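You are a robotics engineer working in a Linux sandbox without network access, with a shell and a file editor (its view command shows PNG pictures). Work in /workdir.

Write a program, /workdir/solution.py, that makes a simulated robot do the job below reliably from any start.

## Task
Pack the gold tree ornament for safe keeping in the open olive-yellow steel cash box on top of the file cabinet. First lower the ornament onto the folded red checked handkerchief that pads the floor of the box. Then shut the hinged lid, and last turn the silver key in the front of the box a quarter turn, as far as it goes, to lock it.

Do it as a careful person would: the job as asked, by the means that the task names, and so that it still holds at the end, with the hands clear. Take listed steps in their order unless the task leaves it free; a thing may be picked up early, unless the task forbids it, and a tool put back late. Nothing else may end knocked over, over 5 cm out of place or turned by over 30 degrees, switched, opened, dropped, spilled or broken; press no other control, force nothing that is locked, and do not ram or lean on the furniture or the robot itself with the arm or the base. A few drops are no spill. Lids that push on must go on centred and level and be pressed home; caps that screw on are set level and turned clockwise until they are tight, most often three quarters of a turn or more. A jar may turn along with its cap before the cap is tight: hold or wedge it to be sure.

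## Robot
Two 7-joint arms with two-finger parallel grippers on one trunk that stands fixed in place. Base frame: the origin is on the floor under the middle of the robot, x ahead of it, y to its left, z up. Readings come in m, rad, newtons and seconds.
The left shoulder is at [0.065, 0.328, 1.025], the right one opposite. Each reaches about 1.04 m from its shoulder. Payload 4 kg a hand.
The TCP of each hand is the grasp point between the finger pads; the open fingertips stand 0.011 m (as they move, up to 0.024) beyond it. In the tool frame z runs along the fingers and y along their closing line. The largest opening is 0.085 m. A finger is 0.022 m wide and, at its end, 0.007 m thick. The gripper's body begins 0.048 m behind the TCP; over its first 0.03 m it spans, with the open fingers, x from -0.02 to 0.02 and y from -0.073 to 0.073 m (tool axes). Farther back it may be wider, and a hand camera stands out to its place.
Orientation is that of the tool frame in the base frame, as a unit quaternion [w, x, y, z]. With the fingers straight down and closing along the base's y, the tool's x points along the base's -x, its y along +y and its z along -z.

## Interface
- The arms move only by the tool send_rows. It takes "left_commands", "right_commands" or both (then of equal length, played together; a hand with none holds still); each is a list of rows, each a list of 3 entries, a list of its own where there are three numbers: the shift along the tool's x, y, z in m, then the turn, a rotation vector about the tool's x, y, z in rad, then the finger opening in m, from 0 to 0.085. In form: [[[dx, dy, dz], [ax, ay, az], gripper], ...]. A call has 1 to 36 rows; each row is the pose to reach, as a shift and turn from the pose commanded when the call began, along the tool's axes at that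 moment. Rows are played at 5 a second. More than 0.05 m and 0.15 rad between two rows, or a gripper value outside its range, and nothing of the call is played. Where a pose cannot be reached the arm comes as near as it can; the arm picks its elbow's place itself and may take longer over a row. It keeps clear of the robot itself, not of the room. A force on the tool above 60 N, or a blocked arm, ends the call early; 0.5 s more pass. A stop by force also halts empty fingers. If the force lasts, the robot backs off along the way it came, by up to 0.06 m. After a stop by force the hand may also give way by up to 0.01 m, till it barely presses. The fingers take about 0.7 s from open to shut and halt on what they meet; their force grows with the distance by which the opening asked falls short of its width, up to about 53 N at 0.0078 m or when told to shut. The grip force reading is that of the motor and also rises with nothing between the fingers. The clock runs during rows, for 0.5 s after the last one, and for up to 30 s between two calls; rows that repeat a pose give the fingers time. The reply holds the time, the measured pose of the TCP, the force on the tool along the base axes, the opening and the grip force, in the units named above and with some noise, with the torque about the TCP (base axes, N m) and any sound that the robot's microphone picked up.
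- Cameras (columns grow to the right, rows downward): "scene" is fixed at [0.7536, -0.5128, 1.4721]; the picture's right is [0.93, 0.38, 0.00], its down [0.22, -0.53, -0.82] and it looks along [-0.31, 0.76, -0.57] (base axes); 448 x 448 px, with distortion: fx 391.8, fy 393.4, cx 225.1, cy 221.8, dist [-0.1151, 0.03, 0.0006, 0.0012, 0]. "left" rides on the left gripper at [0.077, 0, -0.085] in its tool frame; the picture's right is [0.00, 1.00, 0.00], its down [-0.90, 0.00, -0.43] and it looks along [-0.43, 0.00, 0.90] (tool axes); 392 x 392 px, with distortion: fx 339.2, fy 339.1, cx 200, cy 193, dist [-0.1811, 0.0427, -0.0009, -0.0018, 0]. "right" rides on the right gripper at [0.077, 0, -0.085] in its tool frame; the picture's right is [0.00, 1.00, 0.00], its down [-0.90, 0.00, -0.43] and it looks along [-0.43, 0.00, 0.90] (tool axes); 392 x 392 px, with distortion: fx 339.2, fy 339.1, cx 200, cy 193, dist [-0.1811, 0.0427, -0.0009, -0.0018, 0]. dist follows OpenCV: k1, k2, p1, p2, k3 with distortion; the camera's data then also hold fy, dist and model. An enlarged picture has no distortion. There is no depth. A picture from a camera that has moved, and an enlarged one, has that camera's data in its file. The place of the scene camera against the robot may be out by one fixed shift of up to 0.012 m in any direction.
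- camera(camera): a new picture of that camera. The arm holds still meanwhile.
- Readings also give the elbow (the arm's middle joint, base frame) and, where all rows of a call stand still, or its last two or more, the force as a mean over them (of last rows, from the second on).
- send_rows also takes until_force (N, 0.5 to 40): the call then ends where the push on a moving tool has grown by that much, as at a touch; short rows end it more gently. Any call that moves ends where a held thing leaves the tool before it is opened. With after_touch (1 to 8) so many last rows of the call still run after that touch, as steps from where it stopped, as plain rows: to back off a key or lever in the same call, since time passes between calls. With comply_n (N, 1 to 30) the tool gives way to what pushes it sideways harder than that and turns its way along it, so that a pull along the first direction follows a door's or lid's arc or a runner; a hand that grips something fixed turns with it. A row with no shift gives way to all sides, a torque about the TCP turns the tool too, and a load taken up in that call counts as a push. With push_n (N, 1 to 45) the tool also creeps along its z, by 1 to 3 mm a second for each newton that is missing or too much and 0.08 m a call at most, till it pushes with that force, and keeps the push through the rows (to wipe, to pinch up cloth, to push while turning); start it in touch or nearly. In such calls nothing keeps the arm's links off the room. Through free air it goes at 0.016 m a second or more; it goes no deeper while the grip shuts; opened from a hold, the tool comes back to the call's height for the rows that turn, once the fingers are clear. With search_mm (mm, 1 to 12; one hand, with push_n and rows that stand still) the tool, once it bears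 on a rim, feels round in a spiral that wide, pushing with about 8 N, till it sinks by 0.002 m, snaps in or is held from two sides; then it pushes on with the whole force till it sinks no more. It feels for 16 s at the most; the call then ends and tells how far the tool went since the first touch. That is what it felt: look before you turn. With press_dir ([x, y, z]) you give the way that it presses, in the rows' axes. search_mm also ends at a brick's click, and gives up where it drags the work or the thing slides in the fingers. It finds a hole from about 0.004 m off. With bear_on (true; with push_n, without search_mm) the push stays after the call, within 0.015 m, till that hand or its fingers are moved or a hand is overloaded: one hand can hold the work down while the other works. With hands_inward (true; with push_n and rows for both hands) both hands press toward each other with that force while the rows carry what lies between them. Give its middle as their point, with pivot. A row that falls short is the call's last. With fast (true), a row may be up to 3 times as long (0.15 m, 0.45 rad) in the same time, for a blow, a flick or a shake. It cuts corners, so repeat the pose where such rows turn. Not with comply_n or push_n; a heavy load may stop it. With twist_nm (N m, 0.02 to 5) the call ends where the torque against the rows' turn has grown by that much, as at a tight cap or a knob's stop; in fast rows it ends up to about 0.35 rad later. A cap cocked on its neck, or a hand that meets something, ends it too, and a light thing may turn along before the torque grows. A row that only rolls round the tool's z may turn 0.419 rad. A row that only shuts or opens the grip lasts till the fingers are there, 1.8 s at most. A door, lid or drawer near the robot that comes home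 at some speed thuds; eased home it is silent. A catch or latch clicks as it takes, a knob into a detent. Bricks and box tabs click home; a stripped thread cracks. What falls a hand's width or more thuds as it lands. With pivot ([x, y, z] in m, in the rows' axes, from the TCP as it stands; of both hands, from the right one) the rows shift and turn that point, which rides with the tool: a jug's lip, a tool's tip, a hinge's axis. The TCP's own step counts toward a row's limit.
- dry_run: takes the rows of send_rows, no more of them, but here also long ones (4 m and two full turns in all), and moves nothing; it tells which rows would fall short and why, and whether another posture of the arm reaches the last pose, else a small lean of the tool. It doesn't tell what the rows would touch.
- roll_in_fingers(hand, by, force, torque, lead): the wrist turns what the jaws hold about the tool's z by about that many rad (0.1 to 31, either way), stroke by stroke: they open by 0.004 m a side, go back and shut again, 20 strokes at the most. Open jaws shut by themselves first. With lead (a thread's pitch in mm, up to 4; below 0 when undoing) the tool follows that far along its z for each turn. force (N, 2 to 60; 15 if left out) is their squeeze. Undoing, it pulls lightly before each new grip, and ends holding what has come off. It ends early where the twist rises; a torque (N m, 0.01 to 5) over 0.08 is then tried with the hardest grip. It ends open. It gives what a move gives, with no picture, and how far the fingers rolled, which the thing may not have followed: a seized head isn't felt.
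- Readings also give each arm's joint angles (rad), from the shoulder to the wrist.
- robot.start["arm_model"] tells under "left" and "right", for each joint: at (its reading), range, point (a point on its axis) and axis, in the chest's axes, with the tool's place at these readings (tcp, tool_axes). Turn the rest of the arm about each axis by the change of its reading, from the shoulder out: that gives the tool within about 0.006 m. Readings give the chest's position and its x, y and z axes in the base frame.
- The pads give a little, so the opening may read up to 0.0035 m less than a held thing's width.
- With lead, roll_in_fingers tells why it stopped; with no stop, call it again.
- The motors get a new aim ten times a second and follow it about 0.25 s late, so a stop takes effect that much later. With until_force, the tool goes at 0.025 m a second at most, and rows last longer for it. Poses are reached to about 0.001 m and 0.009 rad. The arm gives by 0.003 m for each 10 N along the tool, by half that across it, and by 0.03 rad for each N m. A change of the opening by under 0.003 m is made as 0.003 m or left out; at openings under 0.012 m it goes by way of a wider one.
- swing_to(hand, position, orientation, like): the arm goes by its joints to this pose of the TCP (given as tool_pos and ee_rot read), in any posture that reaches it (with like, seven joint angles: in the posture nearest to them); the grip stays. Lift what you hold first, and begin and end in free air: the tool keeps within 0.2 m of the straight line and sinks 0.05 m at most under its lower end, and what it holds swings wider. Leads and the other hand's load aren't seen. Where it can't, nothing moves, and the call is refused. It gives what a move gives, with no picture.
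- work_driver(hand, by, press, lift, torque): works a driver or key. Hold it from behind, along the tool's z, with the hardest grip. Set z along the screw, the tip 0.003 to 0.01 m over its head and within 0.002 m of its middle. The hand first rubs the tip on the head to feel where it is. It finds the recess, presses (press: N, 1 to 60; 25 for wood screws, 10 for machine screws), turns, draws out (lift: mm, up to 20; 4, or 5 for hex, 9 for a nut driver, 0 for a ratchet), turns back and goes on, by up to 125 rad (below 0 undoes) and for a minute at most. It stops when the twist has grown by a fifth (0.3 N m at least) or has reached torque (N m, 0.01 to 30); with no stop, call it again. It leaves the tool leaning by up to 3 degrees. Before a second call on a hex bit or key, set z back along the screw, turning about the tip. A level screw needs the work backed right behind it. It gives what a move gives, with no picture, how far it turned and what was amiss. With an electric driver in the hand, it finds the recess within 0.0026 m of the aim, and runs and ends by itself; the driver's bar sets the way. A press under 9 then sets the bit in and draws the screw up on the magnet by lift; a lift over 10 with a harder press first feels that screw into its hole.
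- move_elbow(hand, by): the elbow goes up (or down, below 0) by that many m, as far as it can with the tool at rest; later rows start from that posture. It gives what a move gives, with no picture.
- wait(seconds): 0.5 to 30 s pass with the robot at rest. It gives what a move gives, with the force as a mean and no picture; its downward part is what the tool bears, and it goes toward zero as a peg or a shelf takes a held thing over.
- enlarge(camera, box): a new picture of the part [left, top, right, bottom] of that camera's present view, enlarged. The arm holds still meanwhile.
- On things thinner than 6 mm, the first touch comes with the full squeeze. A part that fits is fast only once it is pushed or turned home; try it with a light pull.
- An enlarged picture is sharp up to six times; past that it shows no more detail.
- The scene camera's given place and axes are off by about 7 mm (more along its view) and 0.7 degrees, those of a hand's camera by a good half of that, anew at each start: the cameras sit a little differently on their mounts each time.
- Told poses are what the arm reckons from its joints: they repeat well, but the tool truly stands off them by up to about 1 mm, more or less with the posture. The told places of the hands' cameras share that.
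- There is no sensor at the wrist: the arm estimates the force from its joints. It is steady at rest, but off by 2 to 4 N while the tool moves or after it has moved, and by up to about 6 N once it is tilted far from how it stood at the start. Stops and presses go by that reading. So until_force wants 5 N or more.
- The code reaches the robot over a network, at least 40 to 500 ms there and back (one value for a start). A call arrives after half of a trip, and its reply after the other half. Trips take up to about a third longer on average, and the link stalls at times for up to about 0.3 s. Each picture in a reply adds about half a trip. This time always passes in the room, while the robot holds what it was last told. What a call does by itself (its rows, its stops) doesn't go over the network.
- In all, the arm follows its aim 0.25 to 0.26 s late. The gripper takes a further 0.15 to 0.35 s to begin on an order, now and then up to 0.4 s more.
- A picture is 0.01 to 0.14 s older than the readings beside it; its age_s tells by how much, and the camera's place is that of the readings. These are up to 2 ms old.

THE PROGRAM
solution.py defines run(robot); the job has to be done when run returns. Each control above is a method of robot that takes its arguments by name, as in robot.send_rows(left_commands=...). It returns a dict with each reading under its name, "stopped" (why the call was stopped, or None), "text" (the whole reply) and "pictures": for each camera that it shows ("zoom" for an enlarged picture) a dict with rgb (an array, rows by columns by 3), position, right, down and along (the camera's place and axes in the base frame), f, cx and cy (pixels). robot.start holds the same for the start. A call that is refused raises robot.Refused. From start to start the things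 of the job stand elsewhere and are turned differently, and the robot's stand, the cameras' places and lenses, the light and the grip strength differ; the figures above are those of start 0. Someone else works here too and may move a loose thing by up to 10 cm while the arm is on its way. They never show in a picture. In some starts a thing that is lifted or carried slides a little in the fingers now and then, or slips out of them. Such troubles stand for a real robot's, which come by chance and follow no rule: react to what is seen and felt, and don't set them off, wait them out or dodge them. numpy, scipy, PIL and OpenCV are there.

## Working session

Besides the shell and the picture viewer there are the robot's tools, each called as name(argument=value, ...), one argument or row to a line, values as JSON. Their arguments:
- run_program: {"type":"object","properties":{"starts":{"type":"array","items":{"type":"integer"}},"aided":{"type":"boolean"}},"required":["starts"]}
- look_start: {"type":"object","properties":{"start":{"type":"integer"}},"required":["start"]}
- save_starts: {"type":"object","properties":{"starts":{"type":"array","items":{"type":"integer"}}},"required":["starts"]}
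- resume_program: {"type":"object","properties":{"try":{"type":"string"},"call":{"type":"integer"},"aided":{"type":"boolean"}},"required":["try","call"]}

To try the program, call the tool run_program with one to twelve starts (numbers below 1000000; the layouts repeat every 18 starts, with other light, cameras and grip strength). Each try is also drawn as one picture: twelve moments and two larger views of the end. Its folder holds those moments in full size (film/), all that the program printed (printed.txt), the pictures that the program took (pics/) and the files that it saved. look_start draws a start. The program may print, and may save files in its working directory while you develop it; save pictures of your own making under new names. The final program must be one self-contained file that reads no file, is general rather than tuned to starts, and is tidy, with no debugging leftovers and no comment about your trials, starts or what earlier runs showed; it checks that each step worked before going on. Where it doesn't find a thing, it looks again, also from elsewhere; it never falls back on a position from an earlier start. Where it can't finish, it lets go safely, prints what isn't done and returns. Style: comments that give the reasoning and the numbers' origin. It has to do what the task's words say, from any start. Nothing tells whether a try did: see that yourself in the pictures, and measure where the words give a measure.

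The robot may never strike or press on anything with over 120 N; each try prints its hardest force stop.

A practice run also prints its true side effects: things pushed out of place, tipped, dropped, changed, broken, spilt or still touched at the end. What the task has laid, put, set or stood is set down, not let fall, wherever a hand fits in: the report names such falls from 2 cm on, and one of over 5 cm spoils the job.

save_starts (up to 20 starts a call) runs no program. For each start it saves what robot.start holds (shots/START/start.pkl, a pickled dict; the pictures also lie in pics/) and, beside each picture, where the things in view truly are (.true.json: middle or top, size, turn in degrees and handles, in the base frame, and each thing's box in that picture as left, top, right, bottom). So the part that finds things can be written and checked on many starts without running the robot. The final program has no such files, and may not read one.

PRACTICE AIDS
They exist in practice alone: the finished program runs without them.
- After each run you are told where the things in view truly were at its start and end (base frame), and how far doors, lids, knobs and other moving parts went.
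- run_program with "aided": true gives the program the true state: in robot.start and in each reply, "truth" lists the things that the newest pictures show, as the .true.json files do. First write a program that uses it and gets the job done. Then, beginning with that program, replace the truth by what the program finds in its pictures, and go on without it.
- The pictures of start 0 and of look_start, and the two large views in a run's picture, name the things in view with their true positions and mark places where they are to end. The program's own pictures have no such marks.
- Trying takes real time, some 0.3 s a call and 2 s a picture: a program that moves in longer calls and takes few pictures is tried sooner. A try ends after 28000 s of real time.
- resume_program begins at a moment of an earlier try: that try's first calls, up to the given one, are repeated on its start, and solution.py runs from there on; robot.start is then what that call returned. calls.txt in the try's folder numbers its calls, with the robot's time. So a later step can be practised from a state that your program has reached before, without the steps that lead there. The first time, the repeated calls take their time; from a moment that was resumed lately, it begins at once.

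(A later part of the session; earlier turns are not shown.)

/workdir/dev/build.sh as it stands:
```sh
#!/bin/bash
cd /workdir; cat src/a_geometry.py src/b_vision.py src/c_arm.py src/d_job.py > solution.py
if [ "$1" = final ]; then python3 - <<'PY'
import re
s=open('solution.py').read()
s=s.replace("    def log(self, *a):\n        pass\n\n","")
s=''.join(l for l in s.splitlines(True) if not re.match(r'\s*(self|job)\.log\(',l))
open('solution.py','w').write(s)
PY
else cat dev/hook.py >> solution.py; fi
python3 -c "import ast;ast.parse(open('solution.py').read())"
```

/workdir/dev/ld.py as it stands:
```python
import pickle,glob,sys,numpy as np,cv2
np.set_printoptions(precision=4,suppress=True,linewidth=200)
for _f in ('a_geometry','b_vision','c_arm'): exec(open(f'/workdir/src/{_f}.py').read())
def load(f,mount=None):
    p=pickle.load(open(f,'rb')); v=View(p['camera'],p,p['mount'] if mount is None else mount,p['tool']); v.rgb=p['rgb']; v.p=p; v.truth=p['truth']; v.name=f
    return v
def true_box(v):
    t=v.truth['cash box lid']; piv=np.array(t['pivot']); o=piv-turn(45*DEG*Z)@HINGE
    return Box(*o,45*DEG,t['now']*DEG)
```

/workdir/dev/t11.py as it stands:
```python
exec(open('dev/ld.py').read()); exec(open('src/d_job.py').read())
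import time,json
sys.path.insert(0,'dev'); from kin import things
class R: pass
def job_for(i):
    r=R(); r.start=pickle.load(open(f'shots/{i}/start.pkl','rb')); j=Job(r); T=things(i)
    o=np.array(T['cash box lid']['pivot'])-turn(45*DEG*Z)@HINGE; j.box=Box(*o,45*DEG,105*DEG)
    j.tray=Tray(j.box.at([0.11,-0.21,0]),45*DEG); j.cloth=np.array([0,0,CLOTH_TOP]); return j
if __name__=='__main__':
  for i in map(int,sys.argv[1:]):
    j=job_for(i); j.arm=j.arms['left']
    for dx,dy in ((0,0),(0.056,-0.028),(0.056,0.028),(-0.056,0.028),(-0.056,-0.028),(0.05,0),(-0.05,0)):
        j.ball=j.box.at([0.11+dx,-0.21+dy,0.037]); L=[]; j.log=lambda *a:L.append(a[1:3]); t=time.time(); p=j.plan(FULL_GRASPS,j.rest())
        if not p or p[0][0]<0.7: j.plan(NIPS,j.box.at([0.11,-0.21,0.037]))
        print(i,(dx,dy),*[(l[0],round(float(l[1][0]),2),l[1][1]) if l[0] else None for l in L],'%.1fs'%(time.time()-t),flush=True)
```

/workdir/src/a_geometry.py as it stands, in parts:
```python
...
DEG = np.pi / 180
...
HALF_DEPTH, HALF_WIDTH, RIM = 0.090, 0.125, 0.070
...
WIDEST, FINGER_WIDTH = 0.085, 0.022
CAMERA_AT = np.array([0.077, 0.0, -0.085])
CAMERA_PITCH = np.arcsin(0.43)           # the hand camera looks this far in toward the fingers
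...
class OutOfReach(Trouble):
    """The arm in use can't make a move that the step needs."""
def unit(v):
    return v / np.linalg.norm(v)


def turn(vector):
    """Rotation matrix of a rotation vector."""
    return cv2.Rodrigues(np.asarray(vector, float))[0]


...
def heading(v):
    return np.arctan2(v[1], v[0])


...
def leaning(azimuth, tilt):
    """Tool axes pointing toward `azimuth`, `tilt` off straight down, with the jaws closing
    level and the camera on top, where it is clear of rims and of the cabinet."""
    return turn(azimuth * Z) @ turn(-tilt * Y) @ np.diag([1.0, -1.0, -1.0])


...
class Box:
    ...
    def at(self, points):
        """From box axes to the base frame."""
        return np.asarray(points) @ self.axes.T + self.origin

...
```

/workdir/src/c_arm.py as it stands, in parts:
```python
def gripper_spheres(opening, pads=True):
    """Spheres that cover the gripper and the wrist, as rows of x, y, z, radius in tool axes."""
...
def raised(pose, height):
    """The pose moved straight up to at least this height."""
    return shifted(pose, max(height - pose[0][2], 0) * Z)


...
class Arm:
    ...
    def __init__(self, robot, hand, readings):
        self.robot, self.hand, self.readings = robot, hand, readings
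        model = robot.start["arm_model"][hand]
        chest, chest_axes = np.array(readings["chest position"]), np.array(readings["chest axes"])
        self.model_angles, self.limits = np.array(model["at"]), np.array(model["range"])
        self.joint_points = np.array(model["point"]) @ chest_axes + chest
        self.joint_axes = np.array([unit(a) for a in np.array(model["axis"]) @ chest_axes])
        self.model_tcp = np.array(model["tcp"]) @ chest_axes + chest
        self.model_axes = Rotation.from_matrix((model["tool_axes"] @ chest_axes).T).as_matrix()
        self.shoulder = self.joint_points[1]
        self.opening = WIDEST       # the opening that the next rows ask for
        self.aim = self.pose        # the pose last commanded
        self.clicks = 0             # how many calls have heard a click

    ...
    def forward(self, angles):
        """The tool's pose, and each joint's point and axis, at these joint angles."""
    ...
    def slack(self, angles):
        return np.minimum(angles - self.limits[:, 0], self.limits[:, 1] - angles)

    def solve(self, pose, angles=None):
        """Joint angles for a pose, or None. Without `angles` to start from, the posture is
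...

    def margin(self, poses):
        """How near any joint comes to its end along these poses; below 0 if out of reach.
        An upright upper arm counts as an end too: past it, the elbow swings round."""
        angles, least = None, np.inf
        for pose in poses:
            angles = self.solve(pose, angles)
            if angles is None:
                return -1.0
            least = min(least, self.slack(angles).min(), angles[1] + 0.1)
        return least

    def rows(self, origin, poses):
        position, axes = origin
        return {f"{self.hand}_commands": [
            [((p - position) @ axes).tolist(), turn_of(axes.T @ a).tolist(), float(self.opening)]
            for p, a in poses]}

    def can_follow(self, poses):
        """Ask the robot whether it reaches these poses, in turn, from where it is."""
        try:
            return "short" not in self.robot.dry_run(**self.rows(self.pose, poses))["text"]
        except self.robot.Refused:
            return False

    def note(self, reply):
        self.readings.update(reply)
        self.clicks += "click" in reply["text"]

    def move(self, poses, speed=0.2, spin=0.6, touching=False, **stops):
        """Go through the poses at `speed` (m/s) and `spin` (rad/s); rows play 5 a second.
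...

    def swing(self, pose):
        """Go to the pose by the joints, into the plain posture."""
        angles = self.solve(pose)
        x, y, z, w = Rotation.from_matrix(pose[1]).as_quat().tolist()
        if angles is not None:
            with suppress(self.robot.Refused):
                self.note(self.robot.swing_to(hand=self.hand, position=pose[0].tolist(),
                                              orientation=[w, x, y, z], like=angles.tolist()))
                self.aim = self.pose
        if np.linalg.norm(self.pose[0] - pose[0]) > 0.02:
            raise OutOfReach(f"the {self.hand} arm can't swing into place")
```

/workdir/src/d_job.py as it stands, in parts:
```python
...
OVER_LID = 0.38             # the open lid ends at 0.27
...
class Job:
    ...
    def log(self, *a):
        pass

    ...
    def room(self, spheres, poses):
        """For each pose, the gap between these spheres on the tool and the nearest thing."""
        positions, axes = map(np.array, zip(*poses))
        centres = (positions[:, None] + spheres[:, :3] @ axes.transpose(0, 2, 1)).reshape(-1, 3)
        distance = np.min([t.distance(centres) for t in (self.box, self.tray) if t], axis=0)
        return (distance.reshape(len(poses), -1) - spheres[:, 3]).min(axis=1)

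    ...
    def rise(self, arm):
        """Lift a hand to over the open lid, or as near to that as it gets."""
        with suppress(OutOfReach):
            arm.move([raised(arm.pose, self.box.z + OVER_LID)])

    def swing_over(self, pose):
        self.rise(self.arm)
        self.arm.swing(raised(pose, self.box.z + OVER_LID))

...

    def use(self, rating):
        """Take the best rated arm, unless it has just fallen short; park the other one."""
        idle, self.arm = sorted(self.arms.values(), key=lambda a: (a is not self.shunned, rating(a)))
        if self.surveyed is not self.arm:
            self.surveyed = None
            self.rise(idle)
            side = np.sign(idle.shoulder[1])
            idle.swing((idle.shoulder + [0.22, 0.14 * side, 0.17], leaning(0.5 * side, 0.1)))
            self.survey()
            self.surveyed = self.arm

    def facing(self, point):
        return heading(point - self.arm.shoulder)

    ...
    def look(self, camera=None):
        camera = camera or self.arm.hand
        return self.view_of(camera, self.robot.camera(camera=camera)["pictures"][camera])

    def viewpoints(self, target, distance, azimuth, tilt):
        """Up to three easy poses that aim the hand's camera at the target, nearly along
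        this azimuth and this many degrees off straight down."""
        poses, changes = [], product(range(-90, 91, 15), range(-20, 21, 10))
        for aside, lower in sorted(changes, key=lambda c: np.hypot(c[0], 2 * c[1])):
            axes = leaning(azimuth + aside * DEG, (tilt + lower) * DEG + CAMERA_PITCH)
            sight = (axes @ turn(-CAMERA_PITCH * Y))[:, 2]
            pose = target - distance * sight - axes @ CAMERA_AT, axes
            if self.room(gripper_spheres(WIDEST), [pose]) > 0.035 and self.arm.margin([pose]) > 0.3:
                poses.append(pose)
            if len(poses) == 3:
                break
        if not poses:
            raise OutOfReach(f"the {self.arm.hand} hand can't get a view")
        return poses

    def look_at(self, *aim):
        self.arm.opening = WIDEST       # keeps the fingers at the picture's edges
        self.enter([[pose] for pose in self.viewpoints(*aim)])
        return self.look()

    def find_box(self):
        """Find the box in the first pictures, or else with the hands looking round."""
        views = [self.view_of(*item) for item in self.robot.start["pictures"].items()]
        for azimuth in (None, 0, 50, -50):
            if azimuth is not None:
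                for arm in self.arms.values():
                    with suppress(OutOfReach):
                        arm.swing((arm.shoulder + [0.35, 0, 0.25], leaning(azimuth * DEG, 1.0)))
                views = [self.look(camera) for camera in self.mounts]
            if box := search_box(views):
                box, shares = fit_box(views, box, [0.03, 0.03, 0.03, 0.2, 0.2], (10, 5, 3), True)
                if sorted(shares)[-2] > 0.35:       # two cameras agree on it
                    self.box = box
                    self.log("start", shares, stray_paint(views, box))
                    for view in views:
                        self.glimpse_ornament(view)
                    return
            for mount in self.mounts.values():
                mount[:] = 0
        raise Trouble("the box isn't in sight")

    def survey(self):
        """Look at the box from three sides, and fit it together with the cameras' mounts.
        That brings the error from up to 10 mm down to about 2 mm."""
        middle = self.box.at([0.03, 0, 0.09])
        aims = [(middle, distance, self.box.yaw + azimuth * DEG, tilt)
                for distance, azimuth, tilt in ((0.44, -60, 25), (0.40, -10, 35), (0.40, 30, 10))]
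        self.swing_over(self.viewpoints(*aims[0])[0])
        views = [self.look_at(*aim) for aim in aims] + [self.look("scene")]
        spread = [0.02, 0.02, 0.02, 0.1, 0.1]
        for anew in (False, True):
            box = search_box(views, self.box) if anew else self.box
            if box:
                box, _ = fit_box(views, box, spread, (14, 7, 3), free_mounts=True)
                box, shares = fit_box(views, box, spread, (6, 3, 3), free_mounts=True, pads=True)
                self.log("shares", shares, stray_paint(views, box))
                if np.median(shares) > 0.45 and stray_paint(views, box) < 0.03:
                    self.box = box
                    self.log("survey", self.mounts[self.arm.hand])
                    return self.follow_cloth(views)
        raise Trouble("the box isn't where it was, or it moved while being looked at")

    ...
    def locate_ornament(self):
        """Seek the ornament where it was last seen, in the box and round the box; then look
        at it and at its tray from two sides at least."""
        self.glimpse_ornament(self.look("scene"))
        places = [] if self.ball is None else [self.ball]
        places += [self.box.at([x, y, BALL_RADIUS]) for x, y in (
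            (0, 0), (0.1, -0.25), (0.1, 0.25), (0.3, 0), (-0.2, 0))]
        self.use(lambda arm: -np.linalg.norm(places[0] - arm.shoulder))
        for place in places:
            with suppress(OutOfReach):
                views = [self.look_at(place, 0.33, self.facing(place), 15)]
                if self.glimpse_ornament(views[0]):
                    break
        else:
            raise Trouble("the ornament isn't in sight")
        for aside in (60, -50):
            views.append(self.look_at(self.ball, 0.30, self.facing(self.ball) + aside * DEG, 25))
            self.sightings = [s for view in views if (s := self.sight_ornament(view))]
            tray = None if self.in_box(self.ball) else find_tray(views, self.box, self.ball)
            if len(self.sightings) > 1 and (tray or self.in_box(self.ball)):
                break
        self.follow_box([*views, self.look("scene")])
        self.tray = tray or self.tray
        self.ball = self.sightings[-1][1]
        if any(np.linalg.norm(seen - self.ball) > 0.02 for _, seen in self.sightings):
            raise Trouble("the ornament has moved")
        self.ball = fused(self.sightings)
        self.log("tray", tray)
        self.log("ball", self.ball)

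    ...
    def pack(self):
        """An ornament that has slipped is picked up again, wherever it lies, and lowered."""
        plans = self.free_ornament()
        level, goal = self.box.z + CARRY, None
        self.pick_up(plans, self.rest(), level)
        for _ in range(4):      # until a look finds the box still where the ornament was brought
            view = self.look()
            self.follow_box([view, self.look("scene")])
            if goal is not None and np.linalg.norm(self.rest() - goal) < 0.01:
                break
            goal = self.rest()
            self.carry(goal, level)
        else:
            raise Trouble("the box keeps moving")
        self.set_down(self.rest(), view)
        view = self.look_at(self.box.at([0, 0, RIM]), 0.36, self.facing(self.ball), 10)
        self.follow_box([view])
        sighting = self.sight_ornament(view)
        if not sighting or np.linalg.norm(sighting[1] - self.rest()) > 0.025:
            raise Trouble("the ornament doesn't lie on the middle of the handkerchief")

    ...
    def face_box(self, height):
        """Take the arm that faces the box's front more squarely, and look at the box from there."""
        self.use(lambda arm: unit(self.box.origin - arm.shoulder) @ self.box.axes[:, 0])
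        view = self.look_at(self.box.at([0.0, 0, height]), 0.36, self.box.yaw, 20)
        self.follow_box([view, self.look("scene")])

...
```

View /workdir/runs/009_start11/film.png

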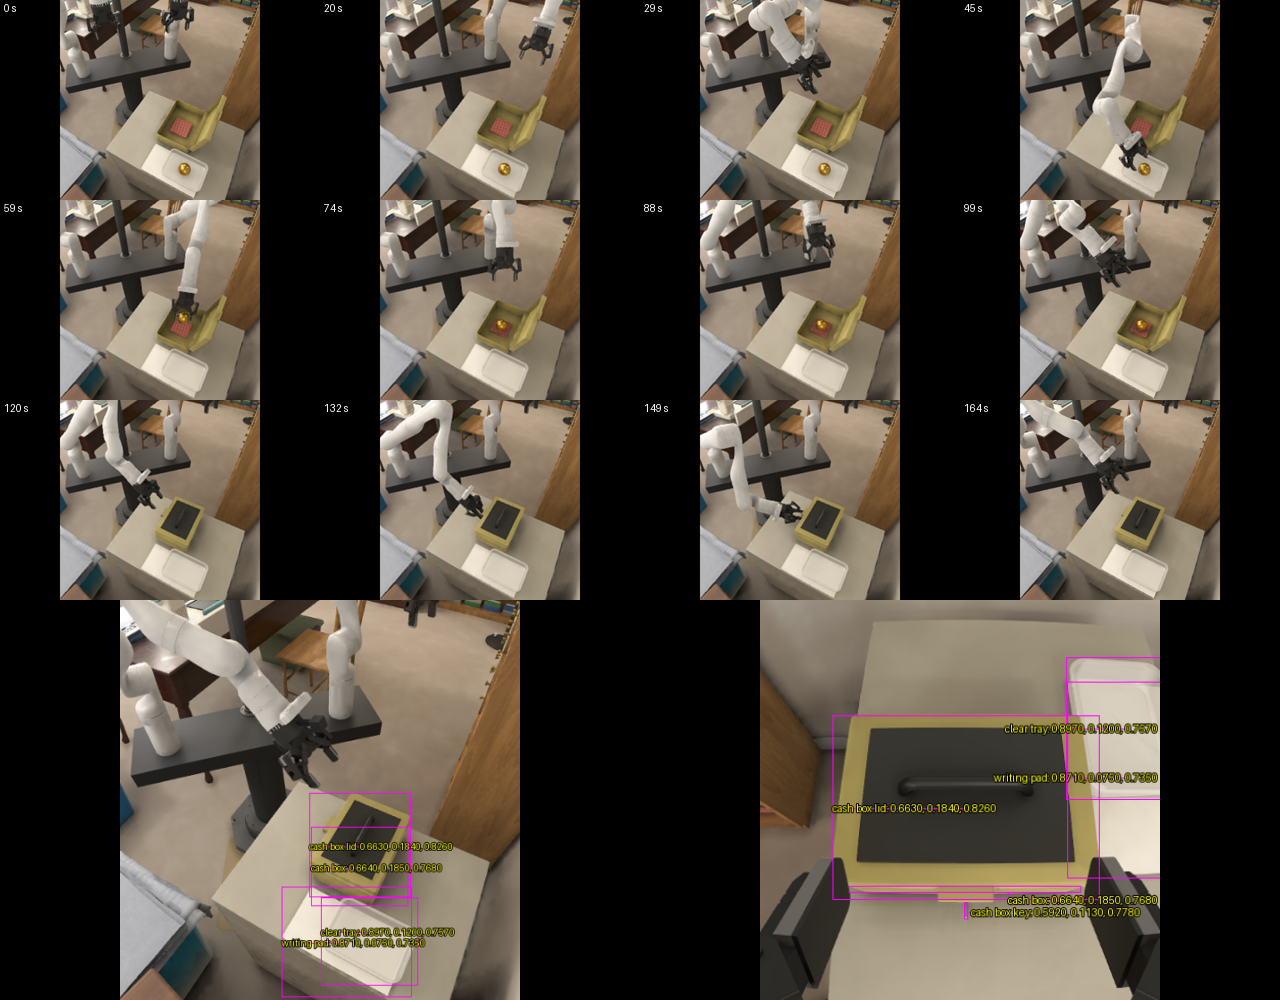

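```bash
cd /workdir; python3 - <<'EOF'
import re
p='src/c_arm.py'; s=open(p).read()
old=s[s.index("    def margin(self, poses):"):s.index("    def rows(self, origin, poses):")]
new='''    def margin(self, poses):
        """How near any joint comes to its end along these poses; below 0 if out of reach.
        An upright upper arm counts as an end too: past it, the elbow swings round. So does
        the trunk's pole, with the forearm 0.1 m from its axis; 1 cm counts as 0.05 rad."""
        angles, least = None, np.inf
        for pose in poses:
            angles = self.solve(pose, angles)
            if angles is None:
                return -1.0
            elbow, wrist = self.forward(angles)[1][[3, 5]]
            pole = np.linalg.norm(np.linspace(elbow, wrist, 6)[:, :2] - self.trunk, axis=1).min()
            least = min(least, self.slack(angles).min(), angles[1], 5 * (pole - 0.1))
        return least

'''
s=s.replace(old,new)
s=s.replace("        self.shoulder = self.joint_points[1]\n","        self.trunk, self.shoulder = chest[:2], self.joint_points[1]\n")
old=s[s.index("    def swing(self, pose):"):]
new='''    def swing(self, poses):
        """Go by the joints to the first of these poses that works, in the plain posture."""
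        for pose in poses:
            angles = self.solve(pose)
            x, y, z, w = Rotation.from_matrix(pose[1]).as_quat().tolist()
            if angles is not None:
                with suppress(self.robot.Refused):
                    self.note(self.robot.swing_to(hand=self.hand, position=pose[0].tolist(),
                                                  orientation=[w, x, y, z], like=angles.tolist()))
                    self.aim = self.pose
            if np.linalg.norm(self.pose[0] - pose[0]) < 0.02:
                return
        raise OutOfReach(f"the {self.hand} arm can't swing into place")


'''
s=s.replace(old,new)
open(p,'w').write(s)

p='src/d_job.py'; s=open(p).read()
old=s[s.index("    def swing_over(self, pose):"):s.index("    def use(self, rating):")]
new='''    def unwind(self, *goals):
        """Swing the arm into the plain posture, high over one of the goals or over the box."""
        self.rise(self.arm)
        poses = [raised(pose, self.box.z + OVER_LID)
                 for pose in (*goals, *self.viewpoints(self.box.origin, 0.45, 35))]
        self.arm.swing(sorted(poses, key=lambda pose: self.arm.margin([pose]) < 0.2))

    def enter(self, ways):
        """Go to the beginning of the first of these ways that the robot says it can follow
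        to the end, and return that way's index. An empty hand unwinds its arm before it
        makes do with any but the first."""
        for fresh in (False, True) if ways else ():
            if fresh:
                self.log("fresh posture")
                self.unwind(ways[0][0])
            for index, way in enumerate(ways if fresh or self.grasp else ways[:1]):
                route = self.route(way[0])
                if route and self.arm.can_follow(route + way[1:]):
                    # The arm follows late; each corner comes twice so that it isn't cut.
                    self.arm.move([pose for pose in route for _ in range(2)],
                                  speed=0.1 if self.grasp else 0.2)
                    return index
        raise OutOfReach(f"the {self.arm.hand} arm has no clear way there")

'''
s=s.replace(old,new)
s=s.replace("idle.swing((idle.shoulder + [0.22, 0.14 * side, 0.17], leaning(0.5 * side, 0.1)))",
            "idle.swing([(idle.shoulder + [0.24, 0.08 * side, 0.17], leaning(0.3 * side, 0.1))])")
old=s[s.index("    def viewpoints(self"):s.index("    def look_at(self")]
new='''    def viewpoints(self, target, distance, tilt, spin=0):
        """Up to three easy poses that aim the hand's camera at the target. The tool leans
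        away from the shoulder by about `tilt` degrees. A `spin` about the tool's axis takes
        the camera round to one side, while the arm stays in its plain posture."""
        poses, changes = [], product(range(-45, 46, 15), range(-40, 21, 5))
        for aside, lower in sorted(changes, key=lambda change: np.hypot(*change)):
            axes = leaning(self.facing(target) + aside * DEG, (tilt + lower) * DEG)
            axes = axes @ turn(spin * DEG * Z)
            sight = (axes @ turn(-CAMERA_PITCH * Y))[:, 2]
            pose = target - distance * sight - axes @ CAMERA_AT, axes
            if self.room(gripper_spheres(WIDEST), [pose]) > 0.035 and self.arm.margin([pose]) > 0.3:
                poses.append(pose)
            if len(poses) == 3:
                break
        return poses

'''
s=s.replace(old,new)
s=s.replace("arm.swing((arm.shoulder + [0.35, 0, 0.25], leaning(azimuth * DEG, 1.0)))","arm.swing([(arm.shoulder + [0.35, 0, 0.25], leaning(azimuth * DEG, 1.0))])")
old=s[s.index("        middle = self.box.at([0.03, 0, 0.09])"):s.index("        spread = [0.02, 0.02, 0.02, 0.1, 0.1]")]
new='''        self.unwind()
        views = [self.look_at(self.box.at([0.03, 0, 0.09]), 0.42, tilt, spin)
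                 for tilt, spin in ((30, -65), (50, 0), (30, 65))] + [self.look("scene")]
'''
s=s.replace(old,new)
s=s.replace("self.look_at(place, 0.33, self.facing(place), 15)","self.look_at(place, 0.33, 40)")
s=s.replace('''        for aside in (60, -50):
            views.append(self.look_at(self.ball, 0.30, self.facing(self.ball) + aside * DEG, 25))''','''        for spin in (65, -65):
            views.append(self.look_at(self.ball, 0.30, 30, spin))''')
s=s.replace("self.look_at(self.box.at([0, 0, RIM]), 0.36, self.facing(self.ball), 10)","self.look_at(self.box.at([0, 0, RIM]), 0.36, 35)")
s=s.replace("self.look_at(self.box.at([0.0, 0, height]), 0.36, self.box.yaw, 20)","self.look_at(self.box.at([0, 0, height]), 0.36, 45)")
open(p,'w').write(s)
EOF
cat > dev/t14.py <<'EOF'
exec(open('dev/t11.py').read().split("if __name__")[0])
for i in map(int,sys.argv[1:]):
    j=job_for(i)
    for h in ('left','right'):
        j.arm=j.arms[h]
        aims=[(j.box.origin,0.45,35,0)]+[(j.box.at([0.03,0,0.09]),0.42,t,s) for t,s in ((30,-65),(50,0),(30,65))]
        b=j.box.at([0.11,-0.21,0.037])
        aims+=[(b,0.33,40,0),(b,0.3,30,65),(b,0.3,30,-65),(j.box.at([0,0,RIM]),0.36,35,0),(j.box.at([0,0,.12]),0.36,45,0)]
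        for a in aims:
            P=j.viewpoints(*a)
            if not P: print(i,h,a[1:],None); continue
            p,A=P[0]; print(i,h,a[1:],'tcp',np.round(p,2),'tilt %.0f az %.0f'%(np.arccos(-A[2,2])/DEG,(heading(A[:,2])-j.facing(a[0]))/DEG),np.round(j.arm.solve(P[0]),1),'%.2f'%j.arm.margin(P[:1]))
EOF
python3 dev/t14.py 5 11
```

```text
5 left (0.45, 35, 0) tcp [0.5  0.07 1.07] tilt 10 az 0 [ 0.5  0.3 -0.   1.4  0.   1.2  0. ] 0.34
5 left (0.42, 30, -65) tcp [0.52 0.2  1.12] tilt 5 az 0 [ 0.3  0.3 -0.   1.2 -0.   1.5 -0.9] 0.34
5 left (0.42, 50, 0) tcp [0.51 0.1  1.13] tilt 10 az -0 [ 0.5  0.3 -0.   1.2 -0.   1.4  0. ] 0.33
5 left (0.42, 30, 65) tcp [0.44 0.03 1.12] tilt 5 az 0 [0.7 0.3 0.  1.2 0.  1.5 0.9] 0.34
5 left (0.33, 40, 0) tcp [0.66 0.04 0.99] tilt 20 az 0 [ 0.4  0.7  0.   1.2 -0.   1.   0. ] 0.65
5 left (0.3, 30, 65) tcp [0.58 0.02 0.94] tilt 30 az 0 [0.6 0.5 0.1 1.7 0.  0.4 1. ] 0.49
5 left (0.3, 30, -65) tcp [0.58 0.07 0.93] tilt 35 az 30 [ 1.   0.5  0.5  1.8  0.4  0.4 -2.1] 0.51
5 left (0.36, 35, 0) tcp [0.49 0.08 1.05] tilt 5 az 0 [ 0.5  0.4 -0.   1.3  0.   1.3  0. ] 0.40
5 left (0.36, 45, 0) tcp [0.49 0.08 1.1 ] tilt 5 az 0 [ 0.5  0.4 -0.   1.2 -0.   1.5  0. ] 0.39
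5 right (0.45, 35, 0) tcp [0.44 0.1  1.07] tilt 20 az 0 [ 0.8  0.4 -0.   1.3 -0.   1.1  0. ] 0.40
5 right (0.42, 30, -65) tcp [0.36 0.14 1.11] tilt 20 az 0 [1.1 0.3 0.  1.3 0.1 1.2 0.9] 0.34
5 right (0.42, 50, 0) tcp [0.45 0.1  1.13] tilt 25 az 0 [ 0.8  0.3 -0.   1.3 -0.   1.1  0. ] 0.33
5 right (0.42, 30, 65) tcp [0.5  0.02 1.11] tilt 20 az 0 [ 0.6  0.3 -0.   1.3 -0.1  1.2 -0.9] 0.34
5 right (0.33, 40, 0) tcp [ 0.6  -0.01  0.97] tilt 40 az 0 [ 0.5  0.4 -0.   1.8 -0.   0.2  0. ] 0.44
5 right (0.3, 30, 65) tcp [ 0.63 -0.04  0.94] tilt 30 az 0 [ 0.4  0.6 -0.1  1.6 -0.   0.5 -1. ] 0.56
5 right (0.3, 30, -65) tcp [0.58 0.04 0.94] tilt 30 az 0 [0.7 0.6 0.  1.6 0.  0.5 1. ] 0.55
5 right (0.36, 35, 0) tcp [0.44 0.1  1.06] tilt 20 az 0 [ 0.8  0.4 -0.   1.4 -0.   1.   0. ] 0.39
5 right (0.36, 45, 0) tcp [0.44 0.1  1.11] tilt 20 az 0 [ 0.8  0.4 -0.   1.3 -0.   1.2  0. ] 0.37
11 left (0.45, 35, 0) tcp [0.64 0.2  1.07] tilt 25 az -0 [ 0.2  0.4 -0.   1.4  0.   0.9 -0. ] 0.38
11 left (0.42, 30, -65) tcp [0.63 0.32 1.11] tilt 25 az 0 [-0.1  0.3 -0.1  1.4 -0.1  1.  -0.9] 0.31
11 left (0.42, 50, 0) tcp [0.64 0.24 1.13] tilt 30 az -15 [-0.   0.3 -0.1  1.3 -0.2  1.   0.4] 0.32
11 left (0.42, 30, 65) tcp [0.59 0.13 1.11] tilt 25 az 0 [0.4 0.3 0.1 1.4 0.1 1.  0.9] 0.30
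11 left (0.33, 40, 0) tcp [0.76 0.15 0.95] tilt 55 az 0 [ 0.2  0.7  0.   1.7  0.  -0.2 -0. ] 0.67
11 left (0.3, 30, 65) tcp [0.81 0.09 0.94] tilt 30 az 0 [0.3 0.9 0.  0.9 0.  0.8 1.1] 0.87
11 left (0.3, 30, -65) tcp [0.79 0.16 0.93] tilt 40 az 15 [ 0.4  0.8  0.2  1.4  0.1  0.4 -1.6] 0.77
11 left (0.36, 35, 0) tcp [0.62 0.2  1.05] tilt 30 az 0 [ 0.2  0.3 -0.   1.6  0.   0.7 -0. ] 0.30
11 left (0.36, 45, 0) tcp [0.54 0.26 1.05] tilt 55 az -15 [-1.4  0.4 -1.5  2.2 -0.9  0.   1.4] 0.30
11 right (0.45, 35, 0) tcp [0.6  0.13 1.06] tilt 35 az 0 [ 0.7  0.6 -0.   1.2 -0.   0.8  0. ] 0.57
11 right (0.42, 30, -65) tcp [0.55 0.21 1.1 ] tilt 30 az 0 [0.9 0.7 0.1 0.9 0.  1.1 1. ] 0.67
11 right (0.42, 50, 0) tcp [0.57 0.11 1.09] tilt 50 az 0 [ 0.7  0.4 -0.   1.6 -0.   0.3  0. ] 0.36
11 right (0.42, 30, 65) tcp [0.67 0.07 1.1 ] tilt 30 az 0 [ 0.5  0.7 -0.   0.8 -0.1  1.1 -1. ] 0.68
11 right (0.33, 40, 0) tcp [0.82 0.08 0.97] tilt 40 az -0 [ 0.5  1.   0.   0.7 -0.   0.7  0. ] 0.68
11 right (0.3, 30, 65) tcp [0.84 0.04 0.93] tilt 35 az 0 [ 0.4  1.1 -0.   0.6 -0.   0.9 -1. ] 0.54
11 right (0.3, 30, -65) tcp [0.8  0.12 0.93] tilt 35 az 0 [0.6 1.1 0.  0.6 0.  0.9 1.1] 0.55
11 right (0.36, 35, 0) tcp [0.62 0.14 1.04] tilt 35 az 0 [ 0.7  0.6 -0.   1.2 -0.   0.7  0. ] 0.62
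11 right (0.36, 45, 0) tcp [0.58 0.12 1.08] tilt 45 az 0 [ 0.7  0.4 -0.   1.5 -0.   0.4  0. ] 0.43
```

```bash
cd /workdir; python3 - <<'EOF'
p='src/c_arm.py'; s=open(p).read()
s=s.replace('''            least = min(least, self.slack(angles).min(), angles[1], 5 * (pole - 0.1))
''','''            outward = unit(elbow - self.shoulder)[:2] @ unit((wrist - self.shoulder)[:2])
            least = min(least, self.slack(angles).min(), outward, 5 * (pole - 0.1))
''')
open(p,'w').write(s)
EOF
python3 dev/t14.py 5 11 0| grep left; python3 dev/t11.py 5 0 11 7; dev/build.sh
```

```text
5 left (0.45, 35, 0) tcp [0.5  0.07 1.07] tilt 10 az 0 [ 0.5  0.3 -0.   1.4  0.   1.2  0. ] 0.34
5 left (0.42, 30, -65) tcp [0.52 0.2  1.12] tilt 5 az 0 [ 0.3  0.3 -0.   1.2 -0.   1.5 -0.9] 0.34
5 left (0.42, 50, 0) tcp [0.51 0.1  1.13] tilt 10 az -0 [ 0.5  0.3 -0.   1.2 -0.   1.4  0. ] 0.34
5 left (0.42, 30, 65) tcp [0.44 0.03 1.12] tilt 5 az 0 [0.7 0.3 0.  1.2 0.  1.5 0.9] 0.34
5 left (0.33, 40, 0) tcp [0.66 0.04 0.99] tilt 20 az 0 [ 0.4  0.7  0.   1.2 -0.   1.   0. ] 0.61
5 left (0.3, 30, 65) tcp [0.58 0.02 0.94] tilt 30 az 0 [0.6 0.5 0.1 1.7 0.  0.4 1. ] 0.48
5 left (0.3, 30, -65) tcp [0.58 0.07 0.93] tilt 35 az 30 [ 1.   0.5  0.5  1.8  0.4  0.4 -2.1] 0.49
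5 left (0.36, 35, 0) tcp [0.49 0.08 1.05] tilt 5 az 0 [ 0.5  0.4 -0.   1.3  0.   1.3  0. ] 0.40
5 left (0.36, 45, 0) tcp [0.49 0.08 1.1 ] tilt 5 az 0 [ 0.5  0.4 -0.   1.2 -0.   1.5  0. ] 0.39
11 left (0.45, 35, 0) tcp [0.64 0.2  1.07] tilt 25 az -0 [ 0.2  0.4 -0.   1.4  0.   0.9 -0. ] 0.36
11 left (0.42, 30, -65) tcp [0.65 0.31 1.11] tilt 20 az 0 [-0.   0.4 -0.   1.2 -0.   1.2 -0.9] 0.40
11 left (0.42, 50, 0) tcp [0.66 0.22 1.13] tilt 25 az 0 [ 0.2  0.4  0.   1.1  0.   1.1 -0. ] 0.39
11 left (0.42, 30, 65) tcp [0.62 0.13 1.11] tilt 20 az 0 [0.4 0.4 0.  1.2 0.  1.2 0.9] 0.40
11 left (0.33, 40, 0) tcp [0.76 0.15 0.95] tilt 55 az 0 [ 0.2  0.7  0.   1.7  0.  -0.2 -0. ] 0.61
11 left (0.3, 30, 65) tcp [0.81 0.09 0.94] tilt 30 az 0 [0.3 0.9 0.  0.9 0.  0.8 1.1] 0.78
11 left (0.3, 30, -65) tcp [0.79 0.16 0.93] tilt 40 az 15 [ 0.4  0.8  0.2  1.4  0.1  0.4 -1.6] 0.69
11 left (0.36, 35, 0) tcp [0.64 0.2  1.05] tilt 25 az -0 [ 0.2  0.4 -0.   1.4  0.   0.9 -0. ] 0.37
11 left (0.36, 45, 0) tcp [0.64 0.2  1.1 ] tilt 25 az -0 [ 0.2  0.4 -0.   1.3  0.   1.  -0. ] 0.35
0 left (0.45, 35, 0) tcp [0.59 0.18 1.07] tilt 20 az 0 [ 0.3  0.3 -0.   1.4  0.   1.   0. ] 0.31
0 left (0.42, 30, -65) tcp [0.6  0.3  1.12] tilt 15 az 0 [-0.   0.4 -0.   1.2 -0.   1.3 -0.9] 0.34
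0 left (0.42, 50, 0) tcp [0.61 0.2  1.13] tilt 20 az -0 [ 0.2  0.4 -0.   1.2 -0.   1.2  0. ] 0.33
0 left (0.42, 30, 65) tcp [0.56 0.12 1.12] tilt 15 az 0 [0.4 0.4 0.  1.2 0.  1.3 0.9] 0.34
0 left (0.33, 40, 0) tcp [0.73 0.11 0.97] tilt 40 az 15 [ 0.6  0.6  0.3  1.5  0.2  0.4 -0.6] 0.58
0 left (0.3, 30, 65) tcp [0.73 0.09 0.94] tilt 30 az 0 [0.4 0.7 0.  1.3 0.  0.6 1. ] 0.65
0 left (0.3, 30, -65) tcp [0.7  0.16 0.92] tilt 45 az 15 [ 0.7  0.6  0.5  1.8  0.2  0.  -1.7] 0.58
0 left (0.36, 35, 0) tcp [0.58 0.18 1.06] tilt 20 az 0 [ 0.3  0.3 -0.   1.5  0.   1.  -0. ] 0.30
0 left (0.36, 45, 0) tcp [0.6  0.18 1.1 ] tilt 15 az 0 [ 0.3  0.4  0.   1.2 -0.   1.3  0. ] 0.40
5 (0, 0) (5, 1.0, [0, 0, 0, 2, -26, -31]) 3.0s
5 (0.056, -0.028) (4, 0.45, [30, 90, -5, 12, 22, -1]) (5, 0.97, [30, 90, 0, 18, 37, 34]) 8.3s
5 (0.056, 0.028) (3, 0.43, [30, 75, -5, 12, 84, 74]) (5, 0.98, [30, 60, -10, 18, 54, 49]) 8.1s
5 (-0.056, 0.028) (1, 0.21, [40, -45, -5, 12, -135, -61]) (5, 1.0, [30, -45, -13, 22, -135, -116]) 8.1s
5 (-0.056, -0.028) (5, 0.33, [30, 90, 0, 12, -46, -76]) (5, 1.0, [30, -75, -10, 18, -106, -116]) 8.0s
5 (0.05, 0) (5, 1.0, [0, 0, 0, 2, 23, 14]) 3.0s
5 (-0.05, 0) (5, 1.0, [0, 0, 0, 2, 30, 14]) 3.0s
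0 (0, 0) (5, 0.9, [30, 0, 0, 2, 44, 45]) 3.3s
0 (0.056, -0.028) (2, 0.44, [30, 90, -5, 12, 16, -15]) (4, 1.0, [30, 75, -10, 18, 16, 14]) 7.2s
0 (0.056, 0.028) (1, 0.28, [30, 60, -5, 12, 49, 75]) (2, 1.0, [40, 45, -13, 22, 49, 44]) 6.8s
0 (-0.056, 0.028) None (5, 0.99, [20, 45, -16, 25, 56, 29]) 6.6s
0 (-0.056, -0.028) (4, 0.3, [30, 75, -5, 12, -51, -45]) (5, 1.0, [30, 90, 0, 23, -36, 29]) 6.9s
0 (0.05, 0) (3, 0.85, [40, 30, -5, 12, 32, 60]) 2.5s
0 (-0.05, 0) (5, 0.95, [20, 0, 0, 2, 26, 30]) 2.5s
11 (0, 0) (3, 0.83, [30, 30, -5, 12, 1, -13]) 2.6s
11 (0.056, -0.028) None (1, 0.45, [40, 45, -16, 25, 3, 1]) 7.3s
11 (0.056, 0.028) None None 7.2s
11 (-0.056, 0.028) None (4, 0.8, [50, 15, -16, 25, 44, 31]) 7.0s
11 (-0.056, -0.028) (4, 0.3, [30, 90, 0, 12, -48, -43]) (5, 0.8, [30, 90, -10, 18, -48, 16]) 7.0s
11 (0.05, 0) None (2, 0.81, [40, 45, -16, 25, 19, 16]) 6.9s
11 (-0.05, 0) (4, 1.0, [30, -15, -5, 12, 13, 17]) 2.4s
7 (0, 0) (3, 1.0, [40, 0, 0, 12, 35, -7]) 2.4s
7 (0.056, -0.028) (2, 0.18, [40, 45, 0, 12, 22, -37]) (3, 0.88, [40, 60, 0, 27, 22, 5]) 7.0s
7 (0.056, 0.028) None (1, 0.85, [40, 60, -16, 25, 39, 35]) 7.1s
7 (-0.056, 0.028) None (5, 1.0, [30, 30, -16, 25, 48, 20]) 6.9s
7 (-0.056, -0.028) (4, 0.33, [30, 75, 0, 12, -44, -37]) (5, 0.92, [30, 90, 0, 18, -44, 20]) 7.0s
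7 (0.05, 0) (2, 0.63, [50, 30, -5, 12, 38, -67]) (3, 1.0, [50, 30, -10, 18, 38, 35]) 7.1s
7 (-0.05, 0) (5, 1.0, [30, 0, 0, 7, 32, 38]) 2.6s
```

run_program(
  starts=[5,2,7,10,13,3],
  aided=true,
)

```text
start 5: the program ran to its end; ended at 198 s after 141 calls; force stops 0; side effects: none; picture: runs/010_start5/film.png
truly, at the start (base frame, m): tree ornament middle [0.67, 0.034, 0.77], turned -135.0 degrees; folded handkerchief middle [0.444, 0.105, 0.741], turned -135.0 degrees; cash box lid middle [0.54, 0.2, 0.886], turned to 105.0 degrees (shut 0.0, open 105.0); cash box key middle [0.372, 0.033, 0.778], turned to 90.0 degrees (shut 0.0, open 90.0); cash box middle [0.444, 0.105, 0.768], turned -45.0 degrees
truly, at the end (base frame, m): cash box lid middle [0.441, 0.102, 0.826], turned to -0.0 degrees (shut 0.0, open 105.0); cash box key middle [0.37, 0.031, 0.778], turned to 90.0 degrees (shut 0.0, open 90.0); cash box middle [0.442, 0.103, 0.768], turned -45.0 degrees; clear tray middle [0.67, 0.034, 0.757], turned -45.0 degrees; writing pad middle [0.644, -0.01, 0.735], turned -45.0 degrees
truly, parts that move: cash box lid turns from 0 (shut) to 105 (open) degrees: 105 at the start, -0 to 105 on the way, -0 at the end; cash box key turns from 0 (shut) to 90 (open) degrees: 90 at the start, 90 to 90 on the way, 90 at the end
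lock: the right arm has no clear way there
lock: the left arm has no clear way there
lock: the right arm has no clear way there
lock: the left arm has no clear way there
not done: lock

start 2: the program ran to its end; ended at 229 s after 122 calls; force stops 0; side effects: none; picture: runs/010_start2/film.png
truly, at the start (base frame, m): tree ornament middle [0.684, 0.048, 0.77], turned -135.0 degrees; folded handkerchief middle [0.457, 0.118, 0.741], turned -135.0 degrees; cash box lid middle [0.553, 0.214, 0.886], turned to 105.0 degrees (shut 0.0, open 105.0); cash box key middle [0.386, 0.047, 0.778], turned to 90.0 degrees (shut 0.0, open 90.0); cash box middle [0.457, 0.118, 0.768], turned -45.0 degrees; writing pad middle [0.658, 0.003, 0.735], turned -45.0 degrees; clear tray middle [0.684, 0.048, 0.757], turned -45.0 degrees
truly, at the end (base frame, m): tree ornament middle [0.644, 0.009, 0.77], turned -135.0 degrees; folded handkerchief middle [0.457, 0.118, 0.741], turned -135.0 degrees; cash box lid middle [0.553, 0.214, 0.886], turned to 105.0 degrees (shut 0.0, open 105.0); clear tray middle [0.684, 0.048, 0.757], turned -45.0 degrees; writing pad middle [0.658, 0.003, 0.735], turned -45.0 degrees; cash box middle [0.457, 0.118, 0.768], turned -45.0 degrees
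truly, parts that move: cash box lid turns from 0 (shut) to 105 (open) degrees: 105 at the start, 105 to 105 on the way, 105 at the end; cash box key turns from 0 (shut) to 90 (open) degrees: 90 at the start, 90 to 90 on the way, 90 at the end
pack: the ornament has moved
pack: the ornament has moved
pack: the ornament has moved
pack: the ornament has moved
pack: the ornament has moved
pack: the ornament has moved
pack: the ornament has moved
pack: the ornament has moved
not done: pack

start 7: the program ran to its end; ended at 223 s after 138 calls; force stops 0; side effects: none; picture: runs/010_start7/film.png
truly, at the start (base frame, m): tree ornament middle [0.891, 0.184, 0.77], turned -135.0 degrees; folded handkerchief middle [0.665, 0.255, 0.741], turned -135.0 degrees; cash box lid middle [0.76, 0.35, 0.886], turned to 105.0 degrees (shut 0.0, open 105.0); cash box key middle [0.593, 0.183, 0.778], turned to 90.0 degrees (shut 0.0, open 90.0)
truly, at the end (base frame, m): cash box lid middle [0.659, 0.247, 0.826], turned to -0.0 degrees (shut 0.0, open 105.0); cash box key middle [0.589, 0.176, 0.778], turned to 0.0 degrees (shut 0.0, open 90.0); cash box middle [0.66, 0.248, 0.768], turned -44.0 degrees; writing pad middle [0.865, 0.139, 0.735], turned -45.0 degrees; clear tray middle [0.891, 0.184, 0.757], turned -45.0 degrees
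truly, parts that move: cash box lid turns from 0 (shut) to 105 (open) degrees: 105 at the start, -0 to 105 on the way, -0 at the end; cash box key turns from 0 (shut) to 90 (open) degrees: 90 at the start, -0 to 90 on the way, 0 at the end
shut: the right arm has no clear way there

start 10: the program ran to its end; ended at 183 s after 134 calls; force stops 0; side effects: none; picture: runs/010_start10/film.png
truly, at the start (base frame, m): tree ornament middle [0.893, 0.115, 0.77], turned -135.0 degrees; folded handkerchief middle [0.667, 0.186, 0.741], turned -135.0 degrees; cash box lid middle [0.762, 0.282, 0.886], turned to 105.0 degrees (shut 0.0, open 105.0); cash box key middle [0.595, 0.114, 0.778], turned to 90.0 degrees (shut 0.0, open 90.0)
truly, at the end (base frame, m): tree ornament middle [0.863, 0.117, 0.77], turned -135.0 degrees; folded handkerchief middle [0.667, 0.186, 0.741], turned -135.0 degrees; cash box lid middle [0.762, 0.282, 0.886], turned to 105.0 degrees (shut 0.0, open 105.0); cash box key middle [0.595, 0.114, 0.778], turned to 90.0 degrees (shut 0.0, open 90.0); clear tray middle [0.893, 0.115, 0.757], turned -45.0 degrees; writing pad middle [0.867, 0.071, 0.735], turned -45.0 degrees; cash box middle [0.667, 0.186, 0.768], turned -45.0 degrees
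truly, parts that move: cash box lid turns from 0 (shut) to 105 (open) degrees: 105 at the start, 105 to 105 on the way, 105 at the end; cash box key turns from 0 (shut) to 90 (open) degrees: 90 at the start, 90 to 90 on the way, 90 at the end
pack: the ornament has moved
pack: the ornament has moved
pack: the ornament has moved
pack: the ornament has moved
pack: the ornament has moved
pack: the ornament has moved
pack: the ornament has moved
pack: the ornament has moved
not done: pack

start 13: the program ran to its end; ended at 157 s after 97 calls; force stops 0; side effects: none; picture: runs/010_start13/film.png
truly, at the start (base frame, m): tree ornament middle [0.884, 0.106, 0.77], turned -135.0 degrees; folded handkerchief middle [0.658, 0.177, 0.741], turned -135.0 degrees; cash box lid middle [0.753, 0.272, 0.886], turned to 105.0 degrees (shut 0.0, open 105.0); cash box key middle [0.586, 0.105, 0.778], turned to 90.0 degrees (shut 0.0, open 90.0)
truly, at the end (base frame, m): tree ornament middle [0.653, 0.165, 0.775], turned -119.0 degrees; folded handkerchief middle [0.649, 0.171, 0.741], turned -135.0 degrees; cash box lid middle [0.648, 0.17, 0.826], turned to -0.0 degrees (shut 0.0, open 105.0); cash box key middle [0.577, 0.099, 0.778], turned to -0.0 degrees (shut 0.0, open 90.0); cash box middle [0.649, 0.171, 0.768], turned -45.0 degrees; writing pad middle [0.858, 0.062, 0.735], turned -45.0 degrees; clear tray middle [0.884, 0.106, 0.757], turned -45.0 degrees
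truly, parts that move: cash box lid turns from 0 (shut) to 105 (open) degrees: 105 at the start, 0 to 105 on the way, -0 at the end; cash box key turns from 0 (shut) to 90 (open) degrees: 90 at the start, -0 to 90 on the way, -0 at the end

start 3: the program ran to its end; ended at 182 s after 116 calls; force stops 0; side effects: none; picture: runs/010_start3/film.png
truly, at the start (base frame, m): tree ornament middle [0.841, 0.134, 0.77], turned -135.0 degrees; folded handkerchief middle [0.614, 0.204, 0.741], turned -135.0 degrees; cash box lid middle [0.71, 0.3, 0.886], turned to 105.0 degrees (shut 0.0, open 105.0); cash box key middle [0.543, 0.133, 0.778], turned to 90.0 degrees (shut 0.0, open 90.0)
truly, at the end (base frame, m): tree ornament middle [0.614, 0.198, 0.775], turned -133.0 degrees; folded handkerchief middle [0.611, 0.2, 0.741], turned -133.0 degrees; cash box lid middle [0.61, 0.199, 0.826], turned to -0.0 degrees (shut 0.0, open 105.0); cash box key middle [0.542, 0.126, 0.778], turned to 0.0 degrees (shut 0.0, open 90.0); cash box middle [0.611, 0.2, 0.768], turned -43.0 degrees; writing pad middle [0.815, 0.089, 0.735], turned -45.0 degrees; clear tray middle [0.841, 0.134, 0.757], turned -45.0 degrees
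truly, parts that move: cash box lid turns from 0 (shut) to 105 (open) degrees: 105 at the start, -0 to 105 on the way, -0 at the end; cash box key turns from 0 (shut) to 90 (open) degrees: 90 at the start, -0 to 90 on the way, 0 at the end
pack: stopped in row 8 (left hand): the held thing left the tool
```

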